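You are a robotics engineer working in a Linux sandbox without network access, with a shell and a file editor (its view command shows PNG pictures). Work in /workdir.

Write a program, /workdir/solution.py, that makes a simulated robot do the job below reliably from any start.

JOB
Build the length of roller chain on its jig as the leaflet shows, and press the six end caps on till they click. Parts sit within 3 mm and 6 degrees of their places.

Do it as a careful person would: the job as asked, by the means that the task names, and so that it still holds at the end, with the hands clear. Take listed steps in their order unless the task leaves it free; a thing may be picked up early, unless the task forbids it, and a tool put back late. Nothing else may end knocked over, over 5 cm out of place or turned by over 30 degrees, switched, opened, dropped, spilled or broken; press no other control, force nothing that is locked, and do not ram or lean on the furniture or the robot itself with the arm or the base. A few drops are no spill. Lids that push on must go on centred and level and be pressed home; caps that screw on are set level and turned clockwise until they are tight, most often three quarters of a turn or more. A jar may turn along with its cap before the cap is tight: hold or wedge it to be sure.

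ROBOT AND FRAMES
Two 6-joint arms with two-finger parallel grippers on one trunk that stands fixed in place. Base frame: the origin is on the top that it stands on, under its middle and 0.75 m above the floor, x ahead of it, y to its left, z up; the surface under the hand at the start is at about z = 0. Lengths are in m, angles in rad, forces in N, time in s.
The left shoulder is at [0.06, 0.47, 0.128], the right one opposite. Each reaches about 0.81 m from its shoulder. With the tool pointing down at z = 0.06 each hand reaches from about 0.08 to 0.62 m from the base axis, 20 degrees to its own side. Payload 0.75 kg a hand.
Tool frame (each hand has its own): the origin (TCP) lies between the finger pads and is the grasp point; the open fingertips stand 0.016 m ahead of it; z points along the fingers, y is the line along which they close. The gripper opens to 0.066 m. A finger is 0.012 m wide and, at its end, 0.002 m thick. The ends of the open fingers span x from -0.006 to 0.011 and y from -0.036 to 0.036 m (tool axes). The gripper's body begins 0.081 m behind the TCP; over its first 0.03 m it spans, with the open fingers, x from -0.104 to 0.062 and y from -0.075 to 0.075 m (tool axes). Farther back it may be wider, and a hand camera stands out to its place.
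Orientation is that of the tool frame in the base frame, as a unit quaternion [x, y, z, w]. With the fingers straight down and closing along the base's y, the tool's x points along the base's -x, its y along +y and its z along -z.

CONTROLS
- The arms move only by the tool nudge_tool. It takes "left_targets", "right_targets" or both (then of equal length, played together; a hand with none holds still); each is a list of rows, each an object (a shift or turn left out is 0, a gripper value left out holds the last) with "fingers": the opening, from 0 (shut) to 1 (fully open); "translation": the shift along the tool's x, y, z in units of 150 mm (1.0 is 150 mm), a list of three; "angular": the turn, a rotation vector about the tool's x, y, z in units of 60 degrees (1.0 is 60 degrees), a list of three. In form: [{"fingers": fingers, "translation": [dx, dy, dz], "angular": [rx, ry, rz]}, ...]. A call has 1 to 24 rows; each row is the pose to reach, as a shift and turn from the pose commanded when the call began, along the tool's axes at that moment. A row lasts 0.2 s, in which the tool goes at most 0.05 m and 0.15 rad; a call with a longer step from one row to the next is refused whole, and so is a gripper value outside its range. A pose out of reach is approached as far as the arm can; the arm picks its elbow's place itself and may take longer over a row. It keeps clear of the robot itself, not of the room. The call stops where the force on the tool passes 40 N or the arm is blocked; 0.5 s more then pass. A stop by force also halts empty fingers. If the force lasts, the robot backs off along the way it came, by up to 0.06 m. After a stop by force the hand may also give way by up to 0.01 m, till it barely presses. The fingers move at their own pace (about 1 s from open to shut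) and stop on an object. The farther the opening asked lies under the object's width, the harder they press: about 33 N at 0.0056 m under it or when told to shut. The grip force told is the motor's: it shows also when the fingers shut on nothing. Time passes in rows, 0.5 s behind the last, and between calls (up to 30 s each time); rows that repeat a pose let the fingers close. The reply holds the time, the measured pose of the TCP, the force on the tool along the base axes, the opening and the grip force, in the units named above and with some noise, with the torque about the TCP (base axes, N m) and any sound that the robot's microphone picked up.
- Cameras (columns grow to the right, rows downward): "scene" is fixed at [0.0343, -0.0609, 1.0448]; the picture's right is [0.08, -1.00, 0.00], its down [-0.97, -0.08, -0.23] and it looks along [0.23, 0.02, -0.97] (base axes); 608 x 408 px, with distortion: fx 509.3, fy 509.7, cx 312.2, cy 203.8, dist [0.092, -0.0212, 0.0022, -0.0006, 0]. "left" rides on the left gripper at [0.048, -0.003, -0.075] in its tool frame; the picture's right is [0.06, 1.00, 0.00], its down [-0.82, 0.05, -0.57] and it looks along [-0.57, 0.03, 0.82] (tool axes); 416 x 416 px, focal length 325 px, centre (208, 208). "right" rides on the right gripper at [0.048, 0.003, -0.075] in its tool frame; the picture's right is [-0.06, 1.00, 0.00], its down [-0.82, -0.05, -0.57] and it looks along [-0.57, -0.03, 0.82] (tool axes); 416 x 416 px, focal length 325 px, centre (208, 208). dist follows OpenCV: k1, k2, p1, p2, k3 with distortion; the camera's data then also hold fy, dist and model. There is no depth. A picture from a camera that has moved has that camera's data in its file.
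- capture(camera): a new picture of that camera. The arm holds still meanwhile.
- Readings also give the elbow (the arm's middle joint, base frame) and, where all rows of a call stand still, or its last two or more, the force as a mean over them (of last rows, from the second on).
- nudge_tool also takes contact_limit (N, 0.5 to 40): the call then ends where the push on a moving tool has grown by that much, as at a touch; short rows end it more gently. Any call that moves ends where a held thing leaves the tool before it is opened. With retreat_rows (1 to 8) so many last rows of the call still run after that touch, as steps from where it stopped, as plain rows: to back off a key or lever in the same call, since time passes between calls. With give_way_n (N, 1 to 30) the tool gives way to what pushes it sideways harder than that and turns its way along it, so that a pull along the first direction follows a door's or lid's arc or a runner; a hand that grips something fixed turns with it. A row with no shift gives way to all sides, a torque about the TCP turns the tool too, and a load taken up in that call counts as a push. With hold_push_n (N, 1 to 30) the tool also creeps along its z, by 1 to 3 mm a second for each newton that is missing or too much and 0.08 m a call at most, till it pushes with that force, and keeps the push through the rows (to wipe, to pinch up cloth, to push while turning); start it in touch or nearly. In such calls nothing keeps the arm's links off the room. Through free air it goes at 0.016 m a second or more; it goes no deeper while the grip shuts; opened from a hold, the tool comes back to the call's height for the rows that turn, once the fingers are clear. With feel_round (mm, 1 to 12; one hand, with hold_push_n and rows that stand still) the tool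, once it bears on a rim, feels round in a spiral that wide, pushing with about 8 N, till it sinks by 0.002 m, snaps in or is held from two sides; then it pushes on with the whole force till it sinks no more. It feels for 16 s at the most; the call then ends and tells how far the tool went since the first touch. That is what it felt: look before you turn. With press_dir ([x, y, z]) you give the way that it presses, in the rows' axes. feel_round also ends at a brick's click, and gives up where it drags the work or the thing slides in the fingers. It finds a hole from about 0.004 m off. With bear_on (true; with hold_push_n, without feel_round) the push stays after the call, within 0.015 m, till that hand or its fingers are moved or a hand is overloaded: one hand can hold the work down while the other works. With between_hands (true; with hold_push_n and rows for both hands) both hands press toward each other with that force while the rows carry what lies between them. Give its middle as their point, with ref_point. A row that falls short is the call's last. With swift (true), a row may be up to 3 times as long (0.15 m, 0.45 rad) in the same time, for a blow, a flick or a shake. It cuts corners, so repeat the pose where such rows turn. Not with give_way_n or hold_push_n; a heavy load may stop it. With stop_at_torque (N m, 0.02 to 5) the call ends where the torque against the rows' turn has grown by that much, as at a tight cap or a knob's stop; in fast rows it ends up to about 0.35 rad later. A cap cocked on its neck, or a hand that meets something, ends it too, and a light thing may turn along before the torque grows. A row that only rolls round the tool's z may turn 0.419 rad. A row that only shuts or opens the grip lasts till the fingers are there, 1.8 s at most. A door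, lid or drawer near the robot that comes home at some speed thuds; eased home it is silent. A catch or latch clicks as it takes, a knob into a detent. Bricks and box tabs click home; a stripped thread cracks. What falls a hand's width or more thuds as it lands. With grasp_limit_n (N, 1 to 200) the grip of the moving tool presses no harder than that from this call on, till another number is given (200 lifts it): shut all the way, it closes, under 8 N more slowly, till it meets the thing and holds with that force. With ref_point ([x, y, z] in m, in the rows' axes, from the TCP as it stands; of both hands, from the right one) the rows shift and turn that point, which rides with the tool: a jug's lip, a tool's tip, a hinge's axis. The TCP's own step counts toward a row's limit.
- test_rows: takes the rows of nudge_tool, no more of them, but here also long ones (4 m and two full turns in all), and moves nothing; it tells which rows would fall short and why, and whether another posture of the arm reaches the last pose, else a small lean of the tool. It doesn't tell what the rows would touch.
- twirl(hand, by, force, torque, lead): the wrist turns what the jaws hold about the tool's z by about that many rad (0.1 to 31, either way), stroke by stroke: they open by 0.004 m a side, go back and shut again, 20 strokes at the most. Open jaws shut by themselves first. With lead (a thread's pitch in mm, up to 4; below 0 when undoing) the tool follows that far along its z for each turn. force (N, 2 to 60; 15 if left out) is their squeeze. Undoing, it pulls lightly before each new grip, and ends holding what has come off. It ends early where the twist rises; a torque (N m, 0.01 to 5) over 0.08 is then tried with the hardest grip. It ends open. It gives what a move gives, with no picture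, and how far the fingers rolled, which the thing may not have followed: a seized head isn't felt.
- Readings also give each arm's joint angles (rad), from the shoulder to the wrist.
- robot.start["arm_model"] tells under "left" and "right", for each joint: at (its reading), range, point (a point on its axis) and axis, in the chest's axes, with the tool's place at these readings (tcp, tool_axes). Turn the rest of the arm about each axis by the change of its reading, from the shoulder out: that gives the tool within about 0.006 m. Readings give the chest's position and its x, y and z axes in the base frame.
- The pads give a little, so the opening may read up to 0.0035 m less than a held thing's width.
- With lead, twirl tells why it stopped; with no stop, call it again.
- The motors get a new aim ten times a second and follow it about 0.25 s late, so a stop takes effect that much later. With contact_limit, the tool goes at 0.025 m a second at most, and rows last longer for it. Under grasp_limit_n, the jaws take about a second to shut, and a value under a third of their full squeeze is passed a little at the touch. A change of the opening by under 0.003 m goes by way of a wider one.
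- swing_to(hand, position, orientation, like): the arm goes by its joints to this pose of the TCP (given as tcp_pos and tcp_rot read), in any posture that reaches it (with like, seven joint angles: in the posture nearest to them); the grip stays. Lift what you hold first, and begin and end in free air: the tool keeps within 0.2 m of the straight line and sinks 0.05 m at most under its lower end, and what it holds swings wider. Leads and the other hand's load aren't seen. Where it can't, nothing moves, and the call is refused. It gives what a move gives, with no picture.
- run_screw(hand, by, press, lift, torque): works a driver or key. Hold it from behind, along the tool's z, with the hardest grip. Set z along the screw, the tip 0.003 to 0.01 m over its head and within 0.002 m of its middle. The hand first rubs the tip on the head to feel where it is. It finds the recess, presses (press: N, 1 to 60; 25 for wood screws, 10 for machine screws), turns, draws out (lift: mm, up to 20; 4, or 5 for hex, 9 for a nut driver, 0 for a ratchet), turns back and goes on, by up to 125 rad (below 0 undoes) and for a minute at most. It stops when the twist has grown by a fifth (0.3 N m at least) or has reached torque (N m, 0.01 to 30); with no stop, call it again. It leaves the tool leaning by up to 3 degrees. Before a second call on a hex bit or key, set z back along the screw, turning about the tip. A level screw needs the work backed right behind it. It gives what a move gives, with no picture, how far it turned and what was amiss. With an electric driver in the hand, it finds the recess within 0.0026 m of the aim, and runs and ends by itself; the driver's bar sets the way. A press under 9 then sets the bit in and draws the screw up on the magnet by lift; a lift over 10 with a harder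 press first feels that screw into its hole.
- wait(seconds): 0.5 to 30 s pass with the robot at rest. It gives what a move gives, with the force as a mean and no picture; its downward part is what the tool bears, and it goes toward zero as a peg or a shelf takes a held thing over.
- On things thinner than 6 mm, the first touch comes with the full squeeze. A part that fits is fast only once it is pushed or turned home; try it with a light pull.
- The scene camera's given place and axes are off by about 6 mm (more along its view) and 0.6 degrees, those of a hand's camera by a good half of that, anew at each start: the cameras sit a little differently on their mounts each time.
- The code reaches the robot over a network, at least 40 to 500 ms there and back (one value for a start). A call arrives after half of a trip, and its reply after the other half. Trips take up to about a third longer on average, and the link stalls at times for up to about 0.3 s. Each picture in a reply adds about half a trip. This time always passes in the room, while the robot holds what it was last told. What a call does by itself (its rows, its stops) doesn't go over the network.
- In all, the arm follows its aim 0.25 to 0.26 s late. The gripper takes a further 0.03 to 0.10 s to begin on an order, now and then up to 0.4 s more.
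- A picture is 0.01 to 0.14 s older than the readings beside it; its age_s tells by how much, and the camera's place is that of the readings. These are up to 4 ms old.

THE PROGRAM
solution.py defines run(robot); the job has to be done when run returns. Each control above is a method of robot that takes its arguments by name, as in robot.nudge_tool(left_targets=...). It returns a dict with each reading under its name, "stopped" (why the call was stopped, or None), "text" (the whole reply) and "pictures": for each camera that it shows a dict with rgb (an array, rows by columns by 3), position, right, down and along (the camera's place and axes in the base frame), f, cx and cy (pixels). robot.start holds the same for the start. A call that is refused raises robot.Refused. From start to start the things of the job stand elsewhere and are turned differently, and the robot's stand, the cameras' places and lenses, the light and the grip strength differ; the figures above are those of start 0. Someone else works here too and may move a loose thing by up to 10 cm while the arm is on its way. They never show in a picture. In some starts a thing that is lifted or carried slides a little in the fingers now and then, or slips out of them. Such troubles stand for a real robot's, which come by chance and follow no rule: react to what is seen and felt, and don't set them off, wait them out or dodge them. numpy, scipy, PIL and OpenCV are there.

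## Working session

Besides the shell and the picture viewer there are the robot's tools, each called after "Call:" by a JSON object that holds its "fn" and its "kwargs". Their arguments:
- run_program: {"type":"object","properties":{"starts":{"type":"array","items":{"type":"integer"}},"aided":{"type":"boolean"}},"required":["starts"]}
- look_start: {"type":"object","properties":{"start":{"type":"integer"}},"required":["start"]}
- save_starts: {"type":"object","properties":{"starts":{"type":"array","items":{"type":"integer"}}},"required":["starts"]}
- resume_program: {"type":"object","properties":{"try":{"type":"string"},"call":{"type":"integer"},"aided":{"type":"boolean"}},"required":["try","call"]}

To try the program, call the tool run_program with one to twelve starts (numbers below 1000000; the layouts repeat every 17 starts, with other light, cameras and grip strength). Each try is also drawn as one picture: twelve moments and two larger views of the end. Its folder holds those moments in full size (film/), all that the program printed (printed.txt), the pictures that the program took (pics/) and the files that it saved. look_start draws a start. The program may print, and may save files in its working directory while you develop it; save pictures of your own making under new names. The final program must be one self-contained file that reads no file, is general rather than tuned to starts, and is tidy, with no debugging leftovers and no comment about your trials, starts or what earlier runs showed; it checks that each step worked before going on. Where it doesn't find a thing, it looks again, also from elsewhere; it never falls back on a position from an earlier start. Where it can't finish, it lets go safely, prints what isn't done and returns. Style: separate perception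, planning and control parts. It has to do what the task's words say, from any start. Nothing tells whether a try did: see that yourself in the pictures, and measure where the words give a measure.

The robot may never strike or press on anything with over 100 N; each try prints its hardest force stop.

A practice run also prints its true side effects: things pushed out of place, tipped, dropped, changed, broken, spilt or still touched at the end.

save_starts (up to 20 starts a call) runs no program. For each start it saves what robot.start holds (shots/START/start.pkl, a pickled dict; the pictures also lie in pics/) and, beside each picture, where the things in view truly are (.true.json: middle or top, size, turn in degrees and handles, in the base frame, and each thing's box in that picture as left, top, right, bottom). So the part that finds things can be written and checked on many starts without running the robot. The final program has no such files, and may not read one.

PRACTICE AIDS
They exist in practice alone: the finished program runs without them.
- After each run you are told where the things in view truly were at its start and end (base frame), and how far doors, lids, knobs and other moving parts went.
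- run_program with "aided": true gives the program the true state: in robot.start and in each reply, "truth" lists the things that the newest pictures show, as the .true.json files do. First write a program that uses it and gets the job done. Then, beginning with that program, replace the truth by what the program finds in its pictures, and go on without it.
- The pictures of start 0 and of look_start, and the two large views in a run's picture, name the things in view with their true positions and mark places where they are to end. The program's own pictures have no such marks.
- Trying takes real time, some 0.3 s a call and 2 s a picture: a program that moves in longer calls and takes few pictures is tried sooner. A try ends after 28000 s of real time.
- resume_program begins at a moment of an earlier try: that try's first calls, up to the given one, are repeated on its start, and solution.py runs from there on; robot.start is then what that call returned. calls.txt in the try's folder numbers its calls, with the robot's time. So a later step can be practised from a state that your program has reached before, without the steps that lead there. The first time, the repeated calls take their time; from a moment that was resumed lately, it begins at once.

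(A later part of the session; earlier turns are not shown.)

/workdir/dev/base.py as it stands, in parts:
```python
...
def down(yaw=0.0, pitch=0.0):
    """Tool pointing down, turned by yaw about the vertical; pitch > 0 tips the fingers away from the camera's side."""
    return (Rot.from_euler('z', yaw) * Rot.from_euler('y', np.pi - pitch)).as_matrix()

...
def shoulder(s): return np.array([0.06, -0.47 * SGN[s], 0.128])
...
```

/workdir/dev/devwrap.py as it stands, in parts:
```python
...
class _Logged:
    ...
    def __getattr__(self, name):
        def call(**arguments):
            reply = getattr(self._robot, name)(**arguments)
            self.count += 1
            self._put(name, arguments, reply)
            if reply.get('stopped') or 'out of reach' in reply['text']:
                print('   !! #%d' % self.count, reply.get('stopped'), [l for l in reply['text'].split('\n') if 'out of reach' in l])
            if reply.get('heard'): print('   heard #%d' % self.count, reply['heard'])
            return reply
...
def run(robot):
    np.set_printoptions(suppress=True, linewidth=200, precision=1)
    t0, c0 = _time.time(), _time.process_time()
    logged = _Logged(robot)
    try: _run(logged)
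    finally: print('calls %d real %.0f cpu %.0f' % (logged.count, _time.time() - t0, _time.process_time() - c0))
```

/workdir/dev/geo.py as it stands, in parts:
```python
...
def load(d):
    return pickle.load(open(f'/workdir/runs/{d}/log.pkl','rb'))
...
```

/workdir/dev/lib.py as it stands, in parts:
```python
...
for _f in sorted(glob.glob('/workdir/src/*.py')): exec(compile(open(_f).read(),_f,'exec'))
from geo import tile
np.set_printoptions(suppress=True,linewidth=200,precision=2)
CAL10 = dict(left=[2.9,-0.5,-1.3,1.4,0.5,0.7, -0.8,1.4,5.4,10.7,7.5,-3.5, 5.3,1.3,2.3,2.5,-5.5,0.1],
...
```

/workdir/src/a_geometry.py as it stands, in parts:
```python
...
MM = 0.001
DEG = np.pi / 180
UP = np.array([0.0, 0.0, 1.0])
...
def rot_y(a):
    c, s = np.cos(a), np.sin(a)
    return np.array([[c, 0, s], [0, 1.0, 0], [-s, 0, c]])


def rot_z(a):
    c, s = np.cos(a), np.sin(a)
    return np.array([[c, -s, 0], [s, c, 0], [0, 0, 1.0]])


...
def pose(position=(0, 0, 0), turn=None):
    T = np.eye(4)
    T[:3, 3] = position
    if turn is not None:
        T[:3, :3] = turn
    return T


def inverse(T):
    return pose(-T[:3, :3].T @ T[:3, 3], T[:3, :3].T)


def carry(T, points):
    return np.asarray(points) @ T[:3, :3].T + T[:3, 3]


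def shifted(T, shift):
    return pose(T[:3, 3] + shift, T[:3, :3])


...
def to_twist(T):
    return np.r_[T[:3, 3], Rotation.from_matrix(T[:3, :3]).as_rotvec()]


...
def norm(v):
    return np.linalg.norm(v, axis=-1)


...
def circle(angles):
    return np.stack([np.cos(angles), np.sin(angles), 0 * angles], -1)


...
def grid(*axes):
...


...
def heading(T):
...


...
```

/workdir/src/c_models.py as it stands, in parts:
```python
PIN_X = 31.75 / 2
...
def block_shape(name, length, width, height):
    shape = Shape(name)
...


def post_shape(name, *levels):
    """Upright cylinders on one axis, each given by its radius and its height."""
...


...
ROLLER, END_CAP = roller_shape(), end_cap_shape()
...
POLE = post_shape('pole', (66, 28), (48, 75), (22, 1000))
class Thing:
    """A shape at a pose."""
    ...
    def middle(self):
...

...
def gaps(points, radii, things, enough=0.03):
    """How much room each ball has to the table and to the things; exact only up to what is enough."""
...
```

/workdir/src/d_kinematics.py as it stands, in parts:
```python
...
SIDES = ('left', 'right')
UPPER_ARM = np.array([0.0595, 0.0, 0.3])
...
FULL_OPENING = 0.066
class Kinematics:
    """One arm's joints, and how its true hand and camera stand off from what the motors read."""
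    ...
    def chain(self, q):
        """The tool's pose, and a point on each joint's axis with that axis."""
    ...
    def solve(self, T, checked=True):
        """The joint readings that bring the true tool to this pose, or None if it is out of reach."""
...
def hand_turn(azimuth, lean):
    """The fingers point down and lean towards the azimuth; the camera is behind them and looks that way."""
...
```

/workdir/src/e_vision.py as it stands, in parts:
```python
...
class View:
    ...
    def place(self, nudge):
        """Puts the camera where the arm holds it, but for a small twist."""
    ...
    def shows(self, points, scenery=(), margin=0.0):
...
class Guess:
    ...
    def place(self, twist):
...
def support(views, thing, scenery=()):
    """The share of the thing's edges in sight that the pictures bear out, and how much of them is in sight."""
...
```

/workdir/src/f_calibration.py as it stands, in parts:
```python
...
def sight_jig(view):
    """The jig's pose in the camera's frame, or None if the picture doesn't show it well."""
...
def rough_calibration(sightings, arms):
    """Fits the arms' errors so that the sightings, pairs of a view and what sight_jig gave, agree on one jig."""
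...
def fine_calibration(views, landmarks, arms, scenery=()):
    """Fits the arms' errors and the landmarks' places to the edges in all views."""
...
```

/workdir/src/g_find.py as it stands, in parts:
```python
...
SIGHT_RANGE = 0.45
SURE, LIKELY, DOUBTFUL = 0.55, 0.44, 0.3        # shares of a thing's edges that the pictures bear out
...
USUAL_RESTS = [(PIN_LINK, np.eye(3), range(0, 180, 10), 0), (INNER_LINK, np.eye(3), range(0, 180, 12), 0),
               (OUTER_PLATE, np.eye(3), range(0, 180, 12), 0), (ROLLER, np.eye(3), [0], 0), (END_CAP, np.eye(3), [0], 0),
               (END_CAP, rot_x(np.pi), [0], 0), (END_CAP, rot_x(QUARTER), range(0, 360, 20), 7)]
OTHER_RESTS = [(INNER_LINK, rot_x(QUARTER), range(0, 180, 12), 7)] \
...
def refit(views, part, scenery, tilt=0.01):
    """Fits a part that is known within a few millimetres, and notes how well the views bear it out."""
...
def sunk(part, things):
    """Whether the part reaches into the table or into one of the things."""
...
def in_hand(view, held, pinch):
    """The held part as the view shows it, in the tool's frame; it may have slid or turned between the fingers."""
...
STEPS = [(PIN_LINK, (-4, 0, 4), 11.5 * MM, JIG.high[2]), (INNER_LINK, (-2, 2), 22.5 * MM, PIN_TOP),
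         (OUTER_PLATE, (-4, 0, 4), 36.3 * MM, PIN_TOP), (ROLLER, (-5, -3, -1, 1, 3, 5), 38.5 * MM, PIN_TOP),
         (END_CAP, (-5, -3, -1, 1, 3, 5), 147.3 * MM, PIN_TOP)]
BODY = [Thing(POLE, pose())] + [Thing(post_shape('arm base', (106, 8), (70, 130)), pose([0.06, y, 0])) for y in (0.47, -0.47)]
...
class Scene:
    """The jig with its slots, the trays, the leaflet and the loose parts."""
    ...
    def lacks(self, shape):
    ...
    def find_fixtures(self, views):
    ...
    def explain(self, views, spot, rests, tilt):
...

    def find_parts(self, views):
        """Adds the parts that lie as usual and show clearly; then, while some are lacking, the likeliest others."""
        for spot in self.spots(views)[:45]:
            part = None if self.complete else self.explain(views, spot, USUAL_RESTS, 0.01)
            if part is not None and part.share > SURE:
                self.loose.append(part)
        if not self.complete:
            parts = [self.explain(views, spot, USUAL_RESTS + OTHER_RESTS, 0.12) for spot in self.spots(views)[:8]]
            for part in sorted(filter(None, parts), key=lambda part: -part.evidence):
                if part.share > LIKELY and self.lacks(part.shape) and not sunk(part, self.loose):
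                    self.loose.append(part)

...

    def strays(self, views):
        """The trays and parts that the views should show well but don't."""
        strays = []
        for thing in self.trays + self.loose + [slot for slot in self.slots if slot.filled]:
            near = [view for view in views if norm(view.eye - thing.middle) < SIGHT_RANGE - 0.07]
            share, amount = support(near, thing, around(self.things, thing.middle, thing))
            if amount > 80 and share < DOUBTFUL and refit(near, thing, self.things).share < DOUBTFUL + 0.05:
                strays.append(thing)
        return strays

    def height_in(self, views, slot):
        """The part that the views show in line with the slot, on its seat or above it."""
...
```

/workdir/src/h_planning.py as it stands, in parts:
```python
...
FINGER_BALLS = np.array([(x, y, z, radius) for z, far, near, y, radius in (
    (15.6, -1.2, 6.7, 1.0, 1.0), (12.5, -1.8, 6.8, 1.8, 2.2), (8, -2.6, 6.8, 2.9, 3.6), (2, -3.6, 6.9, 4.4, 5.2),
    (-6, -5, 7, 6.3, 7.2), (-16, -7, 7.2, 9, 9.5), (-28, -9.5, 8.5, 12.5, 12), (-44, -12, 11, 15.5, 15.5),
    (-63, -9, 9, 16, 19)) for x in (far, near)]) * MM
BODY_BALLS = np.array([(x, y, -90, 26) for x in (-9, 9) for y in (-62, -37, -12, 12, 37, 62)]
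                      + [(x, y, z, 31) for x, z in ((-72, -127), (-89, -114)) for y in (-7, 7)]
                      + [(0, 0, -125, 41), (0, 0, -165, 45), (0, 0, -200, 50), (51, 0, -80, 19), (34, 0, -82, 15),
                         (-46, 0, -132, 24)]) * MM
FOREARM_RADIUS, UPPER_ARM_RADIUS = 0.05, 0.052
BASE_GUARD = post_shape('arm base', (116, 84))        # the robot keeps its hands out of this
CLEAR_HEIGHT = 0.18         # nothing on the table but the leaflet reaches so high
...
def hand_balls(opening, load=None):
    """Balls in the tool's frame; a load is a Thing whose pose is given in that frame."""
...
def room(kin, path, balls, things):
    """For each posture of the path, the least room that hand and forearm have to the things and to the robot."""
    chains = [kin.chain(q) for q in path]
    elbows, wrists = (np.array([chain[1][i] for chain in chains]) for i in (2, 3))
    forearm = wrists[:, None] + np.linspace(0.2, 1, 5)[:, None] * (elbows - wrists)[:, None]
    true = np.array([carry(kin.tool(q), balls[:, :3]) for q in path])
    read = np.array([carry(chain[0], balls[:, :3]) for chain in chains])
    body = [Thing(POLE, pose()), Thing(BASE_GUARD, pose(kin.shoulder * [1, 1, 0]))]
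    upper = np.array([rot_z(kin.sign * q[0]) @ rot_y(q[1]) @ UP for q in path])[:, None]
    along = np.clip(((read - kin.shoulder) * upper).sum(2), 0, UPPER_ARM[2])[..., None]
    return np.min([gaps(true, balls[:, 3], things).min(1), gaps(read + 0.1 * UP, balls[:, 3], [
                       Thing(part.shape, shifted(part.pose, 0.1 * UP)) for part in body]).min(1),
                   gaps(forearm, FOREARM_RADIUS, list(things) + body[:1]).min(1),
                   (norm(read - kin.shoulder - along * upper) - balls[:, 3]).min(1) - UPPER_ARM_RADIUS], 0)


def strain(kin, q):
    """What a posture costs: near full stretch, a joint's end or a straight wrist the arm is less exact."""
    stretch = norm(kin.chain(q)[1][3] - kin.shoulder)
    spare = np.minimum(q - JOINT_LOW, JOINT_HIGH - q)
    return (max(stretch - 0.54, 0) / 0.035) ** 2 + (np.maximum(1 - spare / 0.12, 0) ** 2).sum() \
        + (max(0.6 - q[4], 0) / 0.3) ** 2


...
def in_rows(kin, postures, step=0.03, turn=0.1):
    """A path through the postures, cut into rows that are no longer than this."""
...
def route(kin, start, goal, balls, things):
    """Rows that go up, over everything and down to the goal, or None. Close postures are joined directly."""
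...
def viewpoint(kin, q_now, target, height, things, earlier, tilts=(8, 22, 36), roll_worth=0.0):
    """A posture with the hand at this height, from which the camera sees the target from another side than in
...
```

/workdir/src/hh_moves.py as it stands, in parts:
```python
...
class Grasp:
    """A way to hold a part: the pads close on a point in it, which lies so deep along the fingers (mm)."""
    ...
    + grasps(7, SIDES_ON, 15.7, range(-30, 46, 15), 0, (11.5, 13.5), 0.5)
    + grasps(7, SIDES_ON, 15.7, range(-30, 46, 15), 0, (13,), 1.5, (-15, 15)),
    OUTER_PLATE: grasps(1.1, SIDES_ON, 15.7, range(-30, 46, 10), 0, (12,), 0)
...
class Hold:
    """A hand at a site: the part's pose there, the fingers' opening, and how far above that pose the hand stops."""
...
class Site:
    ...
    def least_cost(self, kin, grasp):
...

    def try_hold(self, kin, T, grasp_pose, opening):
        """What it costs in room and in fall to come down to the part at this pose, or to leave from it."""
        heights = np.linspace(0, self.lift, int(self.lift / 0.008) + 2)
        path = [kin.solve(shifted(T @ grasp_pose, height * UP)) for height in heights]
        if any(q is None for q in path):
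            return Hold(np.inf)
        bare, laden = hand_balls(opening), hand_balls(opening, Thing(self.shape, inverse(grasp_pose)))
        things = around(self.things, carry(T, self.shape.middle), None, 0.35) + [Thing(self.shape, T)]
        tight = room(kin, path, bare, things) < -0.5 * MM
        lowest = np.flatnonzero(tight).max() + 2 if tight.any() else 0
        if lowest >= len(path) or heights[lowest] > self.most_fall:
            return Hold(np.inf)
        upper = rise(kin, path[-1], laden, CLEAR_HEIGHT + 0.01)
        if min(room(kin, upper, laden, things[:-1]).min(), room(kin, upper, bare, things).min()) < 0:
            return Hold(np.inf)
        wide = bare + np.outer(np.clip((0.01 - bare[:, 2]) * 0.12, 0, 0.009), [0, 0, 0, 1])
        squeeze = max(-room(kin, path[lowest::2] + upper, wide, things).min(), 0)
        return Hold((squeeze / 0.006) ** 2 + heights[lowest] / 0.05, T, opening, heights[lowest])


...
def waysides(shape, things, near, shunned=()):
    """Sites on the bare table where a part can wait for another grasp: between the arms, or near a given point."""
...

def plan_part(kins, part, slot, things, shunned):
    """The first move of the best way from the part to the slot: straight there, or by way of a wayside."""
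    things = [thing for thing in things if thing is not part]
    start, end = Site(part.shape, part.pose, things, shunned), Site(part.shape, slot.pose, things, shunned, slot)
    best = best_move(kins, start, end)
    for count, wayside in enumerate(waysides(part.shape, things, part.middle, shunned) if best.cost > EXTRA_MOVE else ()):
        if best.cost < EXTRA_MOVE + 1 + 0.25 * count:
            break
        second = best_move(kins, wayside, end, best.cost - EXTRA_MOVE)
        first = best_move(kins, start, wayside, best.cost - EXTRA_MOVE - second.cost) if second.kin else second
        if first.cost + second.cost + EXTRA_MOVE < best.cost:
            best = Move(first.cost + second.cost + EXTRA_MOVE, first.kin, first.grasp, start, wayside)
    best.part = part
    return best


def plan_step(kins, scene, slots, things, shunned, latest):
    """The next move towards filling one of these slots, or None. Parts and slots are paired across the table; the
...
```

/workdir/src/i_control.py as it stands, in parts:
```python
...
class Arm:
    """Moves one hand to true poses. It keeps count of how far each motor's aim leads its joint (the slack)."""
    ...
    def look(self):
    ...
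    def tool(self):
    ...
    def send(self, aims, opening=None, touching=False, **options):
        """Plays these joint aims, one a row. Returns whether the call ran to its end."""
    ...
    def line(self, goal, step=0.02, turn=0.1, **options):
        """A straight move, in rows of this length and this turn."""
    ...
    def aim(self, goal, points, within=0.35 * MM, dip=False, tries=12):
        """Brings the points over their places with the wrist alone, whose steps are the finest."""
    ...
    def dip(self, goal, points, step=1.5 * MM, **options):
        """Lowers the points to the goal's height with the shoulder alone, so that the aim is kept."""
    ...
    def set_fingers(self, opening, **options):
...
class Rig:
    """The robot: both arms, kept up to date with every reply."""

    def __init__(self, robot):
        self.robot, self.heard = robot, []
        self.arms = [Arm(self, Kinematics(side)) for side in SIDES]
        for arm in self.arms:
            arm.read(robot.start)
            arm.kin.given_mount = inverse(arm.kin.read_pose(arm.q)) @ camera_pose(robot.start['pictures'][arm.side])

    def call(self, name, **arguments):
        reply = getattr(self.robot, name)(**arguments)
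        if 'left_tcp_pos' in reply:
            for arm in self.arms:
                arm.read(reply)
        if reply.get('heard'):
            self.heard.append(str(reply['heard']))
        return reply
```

```bash
cd /workdir; python - <<'EOF'
p='src/h_planning.py'; s=open(p).read()
old=s[s.index('    true = np.array([carry(kin.tool(q), balls'):s.index('def strain')]
new='''    true = np.array([carry(kin.tool(q), balls[:, :3]) for q in path])
    read = np.array([carry(chain[0], balls[:, :3]) for chain in chains])
    guards = [Thing(POLE, pose(0.1 * UP)), Thing(BASE_GUARD, pose([*kin.shoulder[:2], 0.1]))]       # lifted off the table
    own = 2 * len(FINGER_BALLS) + len(BODY_BALLS)
    upper = np.array([rot_z(kin.sign * q[0]) @ rot_y(q[1]) @ UP for q in path])[:, None]
    along = np.clip(((read - kin.shoulder) * upper).sum(2), 0, UPPER_ARM[2])[..., None]
    return np.min([gaps(true, balls[:, 3], things).min(1), gaps(read[:, :own] + 0.1 * UP, balls[:own, 3], guards).min(1),
                   gaps(forearm, FOREARM_RADIUS, list(things) + BODY[:1]).min(1),
                   (norm(read - kin.shoulder - along * upper) - balls[:, 3]).min(1) - UPPER_ARM_RADIUS], 0)


'''
s=s.replace(old,new).replace("post_shape('arm base', (116, 84))","post_shape('arm base', (114, 82))")
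open(p,'w').write(s)
p='src/hh_moves.py'; s=open(p).read()
s=s.replace("(13,), 1.5, (-15, 15)),","(13,), 1.5, (-16, 16)),")
open(p,'w').write(s)
EOF
cat > src/j_hand.py <<'EOF'


# ======================================================================================================
# Control: what a hand can do
# ======================================================================================================

PARKED = np.array([0.29, 0.45, 0.3])
LOOK_HEIGHT = 0.205
PAD_GIVE = 1.2 * MM
ENTRY_DIP = 7 * MM
# Where to try next, beside the slot, when a part doesn't go on.
ENTRY_SHIFTS = np.vstack([np.zeros((2, 3)), 1.6 * MM * circle(np.arange(6) * 60 * DEG),
                          3 * MM * circle(np.arange(8) * 45 * DEG)])


class Setback(Exception):
    """A step didn't work out."""


def expect(condition, complaint):
    if not condition:
        raise Setback(complaint)


def feet(shape):
    """The points of a part that first meet the jig or the pins."""
    return np.zeros((1, 3)) if shape.round else np.array([[PIN_X, 0, 0], [-PIN_X, 0, 0]]) * MM


class Hand(Arm):
    """An arm that looks about, takes parts up and puts them down."""

    def __init__(self, rig, kinematics):
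        super().__init__(rig, kinematics)
        self.held = self.grasp = None       # the part in the fingers, as a Thing in the tool's frame, and how it is held
        self.parked = False

    def rise(self):
        postures = rise(self.kin, self.q, hand_balls(self.opening, self.held), CLEAR_HEIGHT + 0.01)
        if len(postures) > 2:
            expect(self.follow(in_rows(self.kin, postures, 0.012)), 'stopped on the way up')

    def travel(self, q, things, opening=FULL_OPENING):
        self.parked = False
        self.rise()
        path = route(self.kin, self.q, q, hand_balls(self.opening if self.held else opening, self.held), things)
        expect(path is not None, 'no free way')
        expect(self.follow(path, None if self.held else opening), 'stopped on the way')

    def come_down(self, T, things, opening):
        """Travels to above this pose and goes straight down to it."""
        q = self.kin.solve(T)
        expect(q is not None, 'out of reach')
        postures = rise(self.kin, q, hand_balls(opening, self.held), CLEAR_HEIGHT + 0.01)[::-1]
        self.travel(postures[0], things, opening)
        expect(self.follow(in_rows(self.kin, postures, 0.015)), 'stopped on the way down')

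    def park(self, things):
        if not self.parked:
            self.travel(self.kin.solve(pose(PARKED * [1, -self.kin.sign, 1], hand_turn(0, 0))), things)
            self.parked = True

    def look_at(self, target, things, earlier, height=LOOK_HEIGHT, **options):
        """A list with a view of the target from a new side; empty if there is no place to look from."""
        self.rise()
        earlier = [view for view in earlier if norm(view.eye - target) < SIGHT_RANGE and view.shows(target[None])[0]]
        q = viewpoint(self.kin, self.q, target, height, things, earlier, **options)
        if q is None or route(self.kin, self.q, q, hand_balls(FULL_OPENING), things) is None:
            return []
        self.travel(q, things)
        return [self.look()]

    def look_round(self, target, things, count=2):
        views = []
        for _ in range(count):
            views += self.look_at(target, things, views, tilts=(14, 26, 38))
        return views

    def settle(self, goal, points, above=4 * MM, below=0.0):
        """Comes to just above the goal, aims the points at their places and lowers them to it, or beyond."""
        expect(self.line(shifted(goal, (above + 6 * MM) * UP), 6 * MM) and self.line(shifted(goal, above * UP), 2 * MM),
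               'stopped close to the goal')
        self.aim(goal, points, dip=True)
        expect(self.dip(shifted(goal, -below * UP), points), 'stopped at the goal')

    def take(self, goal, grasp, shape):
        """Closes the open fingers on the part at this pose of the tool."""
        pads = grasp.pinch + np.outer([0.5, -0.5], [0, max(grasp.width, 0.03), 0])
        self.settle(goal, pads)
        miss = self.miss(goal, pads).mean(0)
        if abs(miss[2]) > 1.5 * MM or norm(miss) > 2.5 * MM:
            self.aim(goal, pads, dip=True)
            self.dip(goal, pads)
        wide = self.opening
        self.set_fingers(0)
        note('take', 'miss', self.miss(goal, pads).mean(0) * 1000, 'open', self.opening * 1000)
        if abs(self.opening + PAD_GIVE - grasp.width) > 2.5 * MM:
            self.set_fingers(wide)
            raise Setback('the fingers closed to %.1f mm' % (self.opening / MM))
        self.held, self.grasp = Thing(shape, inverse(grasp.pose)), grasp

    def still_holds(self):
        return self.held is not None and abs(self.opening + PAD_GIVE - self.grasp.width) < 4 * MM

    def check_hold(self):
        """Looks how the part lies in the fingers. Returns how far its feet have moved since the last look."""
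        expect(self.still_holds(), 'the part has left the fingers')
        seen = in_hand(self.look(), self.held, self.grasp.pinch)
        note('in hand', round(seen.share, 2), to_twist(seen.pose @ self.grasp.pose @ pose(self.grasp.pinch)) * [1000, 1000, 1000, 57, 57, 57] - np.r_[self.grasp.pinch, 0, 0, 0] * 1000)
        expect(seen.share > DOUBTFUL, 'the part does not show in the fingers')
        moved = norm(carry(seen.pose, feet(seen.shape)) - carry(self.held.pose, feet(seen.shape))).max()
        self.held = seen
        return moved

    def goal(self, T, height=0.0):
        """The tool's pose that puts the held part so far above this pose."""
        return shifted(T, height * UP) @ inverse(self.held.pose)

    def height_over(self, T):
        """How far the held part's highest foot is above where this pose has it."""
        own = feet(self.held.shape)
        return (carry(self.tool @ self.held.pose, own) - carry(T, own))[:, 2].max()

    def bring(self, site, hold, things):
        """Brings the held part over the site. Returns the hold there for the part as it now lies in the fingers."""
        self.come_down(self.goal(hold.pose, site.lift), things, self.opening)
        self.check_hold()
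        hold = site.try_hold(self.kin, hold.pose, inverse(self.held.pose), hold.opening, 2 * MM)
        expect(hold.pose is not None, 'the part lies badly in the fingers')
        return hold

    def enter(self, T, depth):
        """Starts the held part on the pins, or in the holes, that begin so far above this pose."""
        for shift in ENTRY_SHIFTS:
            points = carry(self.held.pose, feet(self.held.shape))
            low = np.flatnonzero([1])
            entry = shifted(T, shift + (depth - carry(T, feet(self.held.shape))[0, 2] + T[2, 3]) * UP)
            self.settle(self.goal(entry), points, 3 * MM, ENTRY_DIP)
            self.check_hold()
            note('enter', shift * 1000, 'height', self.height_over(entry) * 1000, self.miss(self.goal(entry), points) * 1000)
            if self.height_over(entry) < -ENTRY_DIP / 2:
                return
            self.line(shifted(self.tool, 12 * MM * UP), 4 * MM)
            self.check_hold()
        raise Setback('the part does not go on')

    def lower(self, T, height):
        """Slides the held part down to this height above the pose, as long as it follows."""
        start = self.height_over(T)
        for level in np.linspace(start, height, max(int(np.ceil((start - height) / 0.025)), 0) + 1)[1:]:
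            free = self.line(self.goal(T, level), 4 * MM, touching=True)
            note('lower', level * 1000, self.miss(self.goal(T, level), carry(self.held.pose, feet(self.held.shape)))[0] * 1000)
            if not free or self.height_over(T) > level + 8 * MM:
                break

    def press(self, goal):
        """Presses beyond the goal, harder each time, till a click is heard. Returns whether it was."""
        for beyond in np.arange(2, 15, 3) * MM:
            if self.rig.clicks or not self.line(shifted(goal, -beyond * UP), 2 * MM, touching=True):
                break
            note('press', beyond * 1000, self.miss(goal, np.zeros((1, 3)))[0] * 1000)
        return self.rig.clicks > 0

    def release(self, opening):
        self.send([self.q] * 2, touching=True)
        self.set_fingers(opening)
        self.held = None
        self.rise()
EOF
cat > src/k_job.py <<'EOF'


# ======================================================================================================
# The job
# ======================================================================================================

# What to keep clear of before the table has been seen: the parts, and wherever the leaflet and the wall may be.
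UNSEEN_PARTS = Thing(block_shape('parts', 700, 1400, 165), pose([0.3, 0, 0]))
UNSEEN_LEAFLET = Thing(block_shape('leaflet', 300, 640, 340), pose([0.41, 0, 0], rot_y(12 * DEG)) @ pose([0.15, 0, 0]))
WALL = block_shape('wall', 1500, 200, 1000)
SWEEP = [(0.45, 0.54), (0.3, 0.54), (0.21, 0.54), (0.21, 0.42), (0.3, 0.42), (0.45, 0.42), (0.45, 0.3), (0.3, 0.3),
         (0.17, 0.33), (0.07, 0.28), (0.15, 0.18), (0.3, 0.18), (0.45, 0.18), (0.45, 0.06), (0.3, 0.06), (0.15, 0.06)]
MOST_SETBACKS, MOST_SEARCHES = 14, 3


class Job:
    def __init__(self, robot):
        self.robot, self.rig = robot, Rig(robot, Hand)
        self.hands = self.rig.arms
        self.kins = [hand.kin for hand in self.hands]
        self.scene = None
        self.shunned = []           # the poses of the tool at which something went wrong
        self.latest = None          # the part that was last set down on its way, and its slot
        self.chance = np.random.default_rng(0)

    def obstacles(self, unsure=False):
        if self.scene is None:
            return [UNSEEN_PARTS, UNSEEN_LEAFLET, Thing(WALL, pose([0.3, 0.72, 0]))]
        return self.scene.things + [Thing(WALL, pose([0.3, self.scene.jig.pose[1, 3] + 0.78, 0]))] \
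            + [UNSEEN_PARTS] * unsure + [UNSEEN_LEAFLET] * (self.scene.leaflet is None)

    def use(self, kin):
        """The hand of this arm, once the other one is out of its way."""
        for hand in self.hands:
            if hand.kin is not kin:
                hand.park(self.obstacles())
        return self.hands[self.kins.index(kin)]

    def look_over(self, targets, views):
        """Adds a view of each target, taken by the nearer hand."""
        for kin in self.kins:
            for target in targets:
                if (target[1] < 0) == (kin.side == 'right'):
                    views += self.use(kin).look_at(target, self.obstacles(True), views)

    def calibrate(self, views):
        """Finds the jig and the arms' errors, with more views of the jig from all sides."""
        sightings = [(view, local) for view in views if abs(view.eye[1]) < 0.35
                     for local in [sight_jig(view)] if local is not None]
        expect(sightings, 'the jig does not show')
        for kin, turn in itertools.product(self.kins, range(9)):
            jig = rough_calibration(sightings, self.kins)
            for view in views:
                view.place(view.nudge)
            for view in self.use(kin).look_at(carry(jig.pose, [0.02 * (-1) ** turn, 0, 0.02]), self.obstacles(),
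                                              [view for view in views if view.kin is kin],
                                              LOOK_HEIGHT + 0.045 * (turn % 3 == 2), tilts=(5, 20, 35, 48), roll_worth=0.5):
                views.append(view)
                sightings += [(view, local) for local in [sight_jig(view)] if local is not None]
        jig = rough_calibration(sightings, self.kins)
        fine_calibration(views, [jig], self.kins)
        scene = Scene(jig)
        scene.find_fixtures(views)
        fine_calibration(views, scene.fixtures, self.kins)
        shares = [support([view for view, _ in sightings if view.kin is kin], jig)[0] for kin in self.kins]
        note('calibrated', len(sightings), shares, jig.pose[:3, 3] * 1000, heading(jig.pose) / DEG)
        expect(min(shares) > SURE, 'the views of the jig do not agree')
        self.scene = Scene(jig)

    def survey(self):
        """Finds out where everything is."""
        jitter = self.chance.uniform(-0.02, 0.02, 2) * bool(self.scene)
        views = []
        self.look_over([np.r_[(spot + jitter) * [1, side], 0] for side in (1, -1) for spot in SWEEP], views)
        if self.scene is None:
            self.calibrate(views)
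        scene = self.scene
        scene.loose, self.latest = [], None
        scene.find_fixtures(views)
        scene.find_parts(views)
        for _ in range(MOST_SEARCHES):
            note('found', [sum(part.shape is step[0] for part in scene.loose) for step in STEPS], len(scene.trays))
            if scene.complete:
                break
            self.look_over([spot for spot in scene.spots(views)[:4] for _ in range(2)] + scene.blind_spots(views)[:6], views)
            scene.find_parts(views)
            scene.find_odd_parts(views)

    def plan(self, slots):
        """The next move, planned for the part as it shows from close by."""
        move = plan_step(self.kins, self.scene, slots, self.obstacles(), self.shunned, self.latest)
        expect(move is not None, 'no %s can be reached' % slots[0].shape.name)
        views = self.use(move.kin).look_round(move.part.middle, self.obstacles())
        strays = self.scene.strays(views)
        expect(not strays, 'something has moved: ' + ', '.join(thing.shape.name for thing in strays))
        before = move.part.pose
        expect(self.scene.follow(views, move.part), 'the %s is not where it was' % move.part.shape.name)
        note('side', round(move.part.share, 2), to_twist(inverse(before) @ move.part.pose) * [1000, 1000, 1000, 57, 57, 57])
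        if norm(carry(before, move.part.shape.corners) - carry(move.part.pose, move.part.shape.corners)).max() > 4 * MM:
            slot = move.slot
            move = plan_part(self.kins, move.part, slot, self.obstacles(), self.shunned)
            expect(move.kin is not None, 'the %s cannot be reached' % slot.shape.name)
            move.slot = slot
        return move

    def pick(self, hand, move):
        part, hold = move.part, move.start.hold(move.kin, move.grasp)
        grip = inverse(move.start.pose) @ hold.pose @ move.grasp.pose
        self.shunned.append((hand.side, part.pose @ grip))
        hand.come_down(shifted(part.pose @ grip, 0.028 * UP), self.obstacles(), hold.opening)
        before = part.pose
        expect(self.scene.follow([hand.look()], part), 'the %s is not where it was' % part.shape.name)
        note('close', round(part.share, 2), to_twist(inverse(before) @ part.pose) * [1000, 1000, 1000, 57, 57, 57], part.middle * 1000)
        hand.take(part.pose @ grip, move.grasp, part.shape)
        self.scene.loose.remove(part)
        expect(hand.line(shifted(hand.tool, 0.028 * UP), 4 * MM), 'stopped while lifting')
        self.shunned.pop()

    def set_down(self, hand, site, hold):
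        hold = hand.bring(site, hold, self.obstacles())
        hand.settle(hand.goal(hold.pose), carry(hand.held.pose, feet(site.shape)), below=1.5 * MM)
        part = Thing(site.shape, hold.pose)
        self.scene.loose.append(part)
        hand.release(hold.opening)
        return part

    def insert(self, hand, site, hold):
        slot = site.slot
        self.shunned.append((hand.side, hand.goal(hold.pose)))
        hold = hand.bring(site, hold, self.obstacles())
        self.rig.clicks = 0
        hand.enter(hold.pose, slot.depth)
        self.shunned.pop()
        slot.filled = True
        if slot.shape is END_CAP:
            slot.home = hand.press(hand.goal(hold.pose))
        else:
            hand.lower(hold.pose, hold.short or -1.5 * MM)
        hand.release(hold.opening)

    def inspect(self, hand, slot):
        """Looks whether the slot's part is there and on its seat."""
        part = self.scene.height_in(hand.look_round(slot.middle, self.obstacles()), slot)
        note('inspect', slot.name, round(part.share, 2), (part.middle - slot.middle) * 1000, part.pose[:2, 2] * 57)
        slot.filled = part.share > DOUBTFUL
        if slot.shape is not END_CAP:
            slot.home = part.middle[2] - slot.middle[2] < 2.5 * MM
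        expect(slot.filled, '%s is not in its place' % slot.name)
        return part

    def fill(self, slots):
        move = self.plan(slots)
        hand = self.use(move.kin)
        note('MOVE', move.slot.name, hand.side, round(move.cost, 1), move.part.middle * 1000, 'slot' if move.end.slot else move.end.pose[:3, 3] * 1000, 'w', move.grasp.width * 1000, 'lean', np.arccos(-move.grasp.pose[2, 2]) / DEG)
        self.pick(hand, move)
        hold = move.end.hold(move.kin, move.grasp)
        if move.end.slot is None:
            self.latest = self.set_down(hand, move.end, hold), move.slot
        else:
            self.insert(hand, move.end, hold)
            self.inspect(hand, move.slot)

    def recover(self):
        """Gets the hands free and empty."""
        for hand in self.hands:
            hand.send([hand.q] * 2, touching=True)
            if hand.still_holds():
                hand.rise()
                site, hold = nearest_wayside(hand.kin, hand.held, hand.grasp, hand.tool, self.obstacles())
                expect(site is not None, 'no place to set the %s down' % hand.held.shape.name)
                self.set_down(hand, site, hold)
            hand.held = None
            hand.rise()

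    def build(self):
        self.survey()
        for shape, *_ in STEPS:
            while True:
                slots = [slot for slot in self.scene.slots if slot.shape is shape and not slot.filled]
                if not slots:
                    break
                self.fill(slots)

    def run(self):
        for _ in range(MOST_SETBACKS):
            try:
                self.recover()
                self.build()
                break
            except (Setback, self.robot.Refused) as setback:
                print('Looking again:', setback)
                note('SETBACK')
        for hand in self.hands:
            hand.park(self.obstacles())
        undone = [slot.name for slot in self.scene.slots if not slot.home] if self.scene else ['the whole chain']
        print('Not done: ' + ', '.join(undone) if undone else 'The chain is built.')


def run(robot):
    Job(robot).run()
EOF
python - <<'EOF'
p='/workdir/src/i_control.py'; s=open(p).read()
s=s.replace('''    def __init__(self, robot):
        self.robot, self.heard = robot, []
        self.arms = [Arm(self, Kinematics(side)) for side in SIDES]''','''    def __init__(self, robot, arm_type=Arm):
        self.robot, self.clicks = robot, 0
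        self.arms = [arm_type(self, Kinematics(side)) for side in SIDES]''')
s=s.replace('''        if reply.get('heard'):
            self.heard.append(str(reply['heard']))
''','''        self.clicks += 'snap' in str(reply.get('heard'))
''')
open(p,'w').write(s)
p='/workdir/src/hh_moves.py'; s=open(p).read()
s=s.replace('''    def try_hold(self, kin, T, grasp_pose, opening):''','''    def try_hold(self, kin, T, grasp_pose, opening, grace=0.0):''')
s=s.replace("tight = room(kin, path, bare, things) < -0.5 * MM","tight = room(kin, path, bare, things) < -0.5 * MM - grace")
s=s.replace("heights[lowest] > self.most_fall:","heights[lowest] > self.most_fall + 5 * grace * bool(self.most_fall):")
s=s.replace("room(kin, upper, bare, things).min()) < 0:","room(kin, upper, bare, things).min()) < -grace:")
s=s.replace('''def plan_part(''','''def nearest_wayside(kin, held, grasp, tool, things):
    """The site and the hold at which to set down a part that lies thus in the fingers, or None twice."""
    actual = Grasp((0, 0, 0), 0, 0, 0, grasp.width / MM, 0)
    actual.pose = inverse(held.pose)
    best = None, Hold(np.inf)
    for site in waysides(held.shape, things, tool[:3, 3]):
        if site.least_cost(kin, actual) < best[1].cost and site.hold(kin, actual).cost < best[1].cost:
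            best = site, site.hold(kin, actual)
        if best[1].cost < 1:
            break
    return best


def plan_part(''')
open(p,'w').write(s)
p='/workdir/src/g_find.py'; s=open(p).read()
old=s[s.index('    def find_parts'):s.index('    def strays')]
new='''    def blind_spots(self, views):
        """Places within the arms' reach that hardly any view shows."""
        points = grid(np.arange(0, 0.58, 0.03), np.arange(self.low[1], self.high[1], 0.03), [0.025])
        points = points[(np.hypot(points[:, 0] - 0.06, np.abs(points[:, 1]) - 0.47) < 0.6)
                        & (gaps(points, np.zeros(1), self.others) > 0.02)]
        counts = sum(view.shows(points, self.others) & (norm(points - view.eye) < SIGHT_RANGE) for view in views)
        points, spots = points[counts < 3], []
        while len(points):
            spots.append(points[(norm(points[:, None] - points) < 0.07).sum(1).argmax()])
            points = points[norm(points - spots[-1]) > 0.07]
        return spots

    def find_parts(self, views):
        """Adds the parts that lie as usual and show clearly."""
        for spot in self.spots(views)[:45]:
            part = None if self.complete else self.explain(views, spot, USUAL_RESTS, 0.01)
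            if part is not None and part.share > SURE:
                self.loose.append(part)

    def find_odd_parts(self, views):
        """Adds, while some are lacking, the likeliest parts in any posture."""
        spots = [] if self.complete else self.spots(views)[:8]
        parts = [self.explain(views, spot, USUAL_RESTS + OTHER_RESTS, 0.12) for spot in spots]
        for part in sorted(filter(None, parts), key=lambda part: -part.evidence):
            if part.share > LIKELY and self.lacks(part.shape) and not sunk(part, self.loose):
                self.loose.append(part)

    def follow(self, views, part):
        """Fits a loose part anew. Returns whether it is still there."""
        things = [thing for thing in self.things if thing is not part]
        level, tilted = (refit(views, part, things, tilt) for tilt in (0.01, 0.12))
        best = tilted if tilted.share > level.share + 0.06 else level
        part.share = best.share
        if best.share > LIKELY - 0.04:
            part.pose = best.pose
        return best.share > LIKELY - 0.04

'''
s=s.replace(old,new)
open(p,'w').write(s)
EOF
grep -n "heard" -r runs/014_start10/printed.txt | head; python - <<'EOF'
import pickle
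L=pickle.load(open('/workdir/runs/014_start10/log.pkl','rb'))
for n,kw,r in L:
    if r.get('heard'): print(repr(r['heard']), r['text'][-300:])
EOF
```

```text
62:   >> 208 ['heard: snap'] {'heard': 'snap'}
81:   >> 254 ['heard: snap'] {'heard': 'snap'}
'snap' 33, 0.447, 0.0, 1.155, 0.04, 1.524, 1.121]
right_elbow: [0.138, -0.304, 0.3729]
right joints allow a turn about the tool's z of: [1.92, -4.189]
chest position: [-0.0, -0.0, 0.1281]
chest axes: [[1.0, 0.0, 0.0001], [0.0, 1.0, 0.0], [-0.0001, 0.0, 1.0]]
heard: snap
stops so far: 1, the hardest at 43 N
'snap' 0.449, 0.0, 1.215, -0.389, 1.361, 1.374]
right_elbow: [0.104, -0.2911, 0.3719]
right joints allow a turn about the tool's z of: [1.571, -4.363]
chest position: [-0.0, -0.0, 0.1281]
chest axes: [[1.0, 0.0, 0.0001], [0.0, 1.0, 0.0], [-0.0001, 0.0, 1.0]]
heard: snap
stops so far: 1, the hardest at 43 N
```

```bash
cd /workdir; python - <<'EOF'
p='src/j_hand.py'; s=open(p).read()
s=s.replace('''def feet(shape):
    """The points of a part that first meet the jig or the pins."""
    return np.zeros((1, 3)) if shape.round else np.array([[PIN_X, 0, 0], [-PIN_X, 0, 0]]) * MM
''','''def feet(shape, T):
    """The points of a part that first meet the jig or the pins when it comes down to this pose."""
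    return np.array([[x * MM, 0, shape.high[2] * (T[2, 2] < -0.5)] for x in ([0] if shape.round else [PIN_X, -PIN_X])])
''')
s=s.replace('''        """Looks how the part lies in the fingers. Returns how far its feet have moved since the last look."""''','''        """Looks how the part lies in the fingers."""''')
s=s.replace('''        moved = norm(carry(seen.pose, feet(seen.shape)) - carry(self.held.pose, feet(seen.shape))).max()
        self.held = seen
        return moved
''','''        self.held = seen
''')
s=s.replace("own = feet(self.held.shape)","own = feet(self.held.shape, T)")
s=s.replace('''            points = carry(self.held.pose, feet(self.held.shape))
            low = np.flatnonzero([1])
            entry = shifted(T, shift + (depth - carry(T, feet(self.held.shape))[0, 2] + T[2, 3]) * UP)
''','''            points, entry = carry(self.held.pose, feet(self.held.shape, T)), shifted(T, shift + depth * UP)
''')
s=s.replace("carry(self.held.pose, feet(self.held.shape)))[0]","carry(self.held.pose, feet(self.held.shape, T)))[0]")
open(p,'w').write(s)
p='src/k_job.py'; s=open(p).read()
s=s.replace("feet(site.shape))","feet(site.shape, hold.pose))")
open(p,'w').write(s)
p='dev/devwrap.py'; s=open(p).read()
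s=s.replace('''def run(robot):''','''_notes = None


def note(*a):
    global _notes
    if _notes is None: _notes = open('notes.txt', 'w')
    print('#%d' % DEV.count, *a, file=_notes, flush=True)


def run(robot):''')
s=s.replace("print('   !! #%d' % self.count,","note('   !!',").replace("print('   heard #%d' % self.count,","note('   heard',")
s=s.replace("    finally: print(","    except Exception: note(_traceback.format_exc()); raise\n    finally: print(")
open(p,'w').write(s)
p='dev/lib.py'; s=open(p).read()
s=s.replace("from geo import tile","from geo import tile\nnote=lambda *a: None")
open(p,'w').write(s)
EOF
cat > dev/build.sh <<'EOF'
#!/bin/bash
cd /workdir
export LC_ALL=C
if [ "$1" = final ]; then cat src/*.py | grep -v '^ *note(' > solution.py; else cat src/*.py dev/devwrap.py > solution.py; fi
python -c "import solution" && wc -l solution.py
EOF
chmod +x dev/build.sh; dev/build.sh; python -m pyflakes solution.py 2>/dev/null | head
```

```text
1950 solution.py
```

Call:
{"fn": "run_program", "kwargs": {"starts": [10,115], "aided": true}}

```text
start 10: the program ran to its end; ended at 2964 s after 1583 calls; force stops 0; side effects: outer plate is still touched; picture: runs/018_start10/film.png
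truly, at the start (base frame, m): pin link middle [0.38, 0.145, 0.073], turned -80.0 degrees; outer plate middle [0.206, 0.423, 0.025], turned -92.0 degrees; pin link middle [0.357, 0.01, 0.073], turned 84.0 degrees; outer plate middle [0.203, 0.353, 0.025], turned -92.0 degrees; pin link middle [0.397, 0.409, 0.073], turned -178.0 degrees; outer plate middle [0.2, 0.283, 0.025], turned -92.0 degrees; inner link middle [0.115, 0.301, 0.007], turned -21.0 degrees; inner link middle [0.192, 0.026, 0.007], turned 85.0 degrees; conveyor roller middle [0.26, -0.17, 0.07], turned -87.0 degrees; conveyor roller middle [0.264, -0.234, 0.07], turned -87.0 degrees; conveyor roller middle [0.267, -0.299, 0.07], turned -87.0 degrees; conveyor roller middle [0.32, -0.166, 0.07], turned -87.0 degrees; conveyor roller middle [0.323, -0.231, 0.07], turned -87.0 degrees; conveyor roller middle [0.327, -0.296, 0.07], turned -87.0 degrees; end cap middle [0.158, -0.176, 0.023], turned -87.0 degrees; end cap middle [0.162, -0.241, 0.023], turned -87.0 degrees
truly, at the end (base frame, m): pin link middle [0.26, -0.014, 0.084], turned -89.0 degrees; outer plate middle [0.26, 0.113, 0.037], turned 90.0 degrees; pin link middle [0.26, 0.05, 0.084], turned 89.0 degrees; outer plate middle [0.288, 0.451, 0.288], turned 0.0 degrees; pin link middle [0.26, 0.113, 0.084], turned 90.0 degrees; outer plate middle [0.2, 0.283, 0.025], turned -92.0 degrees; inner link middle [0.26, 0.082, 0.029], turned -90.0 degrees; inner link middle [0.26, 0.018, 0.029], turned -90.0 degrees; conveyor roller middle [0.26, -0.17, 0.07], turned -87.0 degrees; conveyor roller middle [0.264, -0.234, 0.07], turned -87.0 degrees; conveyor roller middle [0.267, -0.299, 0.07], turned -87.0 degrees; conveyor roller middle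 [0.32, -0.166, 0.07], turned -87.0 degrees; conveyor roller middle [0.323, -0.231, 0.07], turned -87.0 degrees; conveyor roller middle [0.327, -0.296, 0.07], turned -87.0 degrees; end cap middle [0.158, -0.176, 0.023], turned -87.0 degrees; end cap middle [0.162, -0.241, 0.023], turned -87.0 degrees
Looking again: the part does not go on
Looking again: the part does not go on
Looking again: the part does not go on
Looking again: the part does not go on
Looking again: no place to set the outer plate down
Looking again: no place to set the outer plate down
Looking again: no place to set the outer plate down
Looking again: no place to set the outer plate down
Looking again: no place to set the outer plate down
Looking again: no place to set the outer plate down
Looking again: no place to set the outer plate down
Looking again: no place to set the outer plate down
Looking again: no place to set the outer plate down
Looking again: no place to set the outer plate down
Not done: inner link 1, outer plate 2, outer plate 3, roller 1, roller 2, roller 3, roller 4, roller 5, roller 6, end cap 1, end cap 2, end cap 3, end cap 4, end cap 5, end cap 6
calls 1583 real 2018 cpu 272

start 115: the program ran to its end; ended at 2031 s after 1086 calls; force stops 0; side effects: none; picture: runs/018_start115/film.png
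truly, at the start (base frame, m): pin link middle [0.39, 0.092, 0.073], turned 16.0 degrees; outer plate middle [0.105, 0.254, 0.025], turned -71.0 degrees; pin link middle [0.4, 0.311, 0.073], turned 149.0 degrees; outer plate middle [0.128, 0.188, 0.025], turned -71.0 degrees; pin link middle [0.355, -0.158, 0.073], turned -2.0 degrees; outer plate middle [0.152, 0.122, 0.025], turned -71.0 degrees; inner link middle [0.391, 0.24, 0.007], turned -58.0 degrees; inner link middle [0.327, 0.009, 0.007], turned -100.0 degrees; conveyor roller middle [0.311, -0.306, 0.07], turned -108.0 degrees; conveyor roller middle [0.291, -0.368, 0.07], turned -108.0 degrees; conveyor roller middle [0.27, -0.429, 0.07], turned -108.0 degrees; conveyor roller middle [0.368, -0.324, 0.07], turned -108.0 degrees; conveyor roller middle [0.348, -0.386, 0.07], turned -108.0 degrees; conveyor roller middle [0.328, -0.448, 0.07], turned -108.0 degrees; end cap middle [0.214, -0.274, 0.023], turned -108.0 degrees; end cap middle [0.194, -0.336, 0.023], turned -108.0 degrees
truly, at the end (base frame, m): pin link middle [0.26, -0.1, 0.084], turned -90.0 degrees; outer plate middle [0.26, -0.036, 0.037], turned 90.0 degrees; pin link middle [0.26, -0.036, 0.084], turned -90.0 degrees; outer plate middle [0.26, -0.1, 0.037], turned 90.0 degrees; pin link middle [0.26, -0.163, 0.084], turned -90.0 degrees; outer plate middle [0.26, -0.163, 0.037], turned -90.0 degrees; inner link middle [0.26, -0.068, 0.029], turned 90.0 degrees; inner link middle [0.26, -0.132, 0.029], turned 90.0 degrees; conveyor roller middle [0.26, -0.021, 0.092], turned -151.0 degrees; conveyor roller middle [0.26, -0.084, 0.092], turned 28.0 degrees; conveyor roller middle [0.26, -0.147, 0.092], turned -180.0 degrees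; conveyor roller middle [0.26, -0.052, 0.092], turned -15.0 degrees; conveyor roller middle [0.26, -0.115, 0.092], turned 94.0 degrees; conveyor roller middle [0.26, -0.179, 0.092], turned 163.0 degrees; end cap middle [0.26, -0.02, 0.154], turned 6.0 degrees; end cap middle [0.26, -0.084, 0.154], turned 94.0 degrees
The chain is built.
calls 1086 real 1712 cpu 141
```

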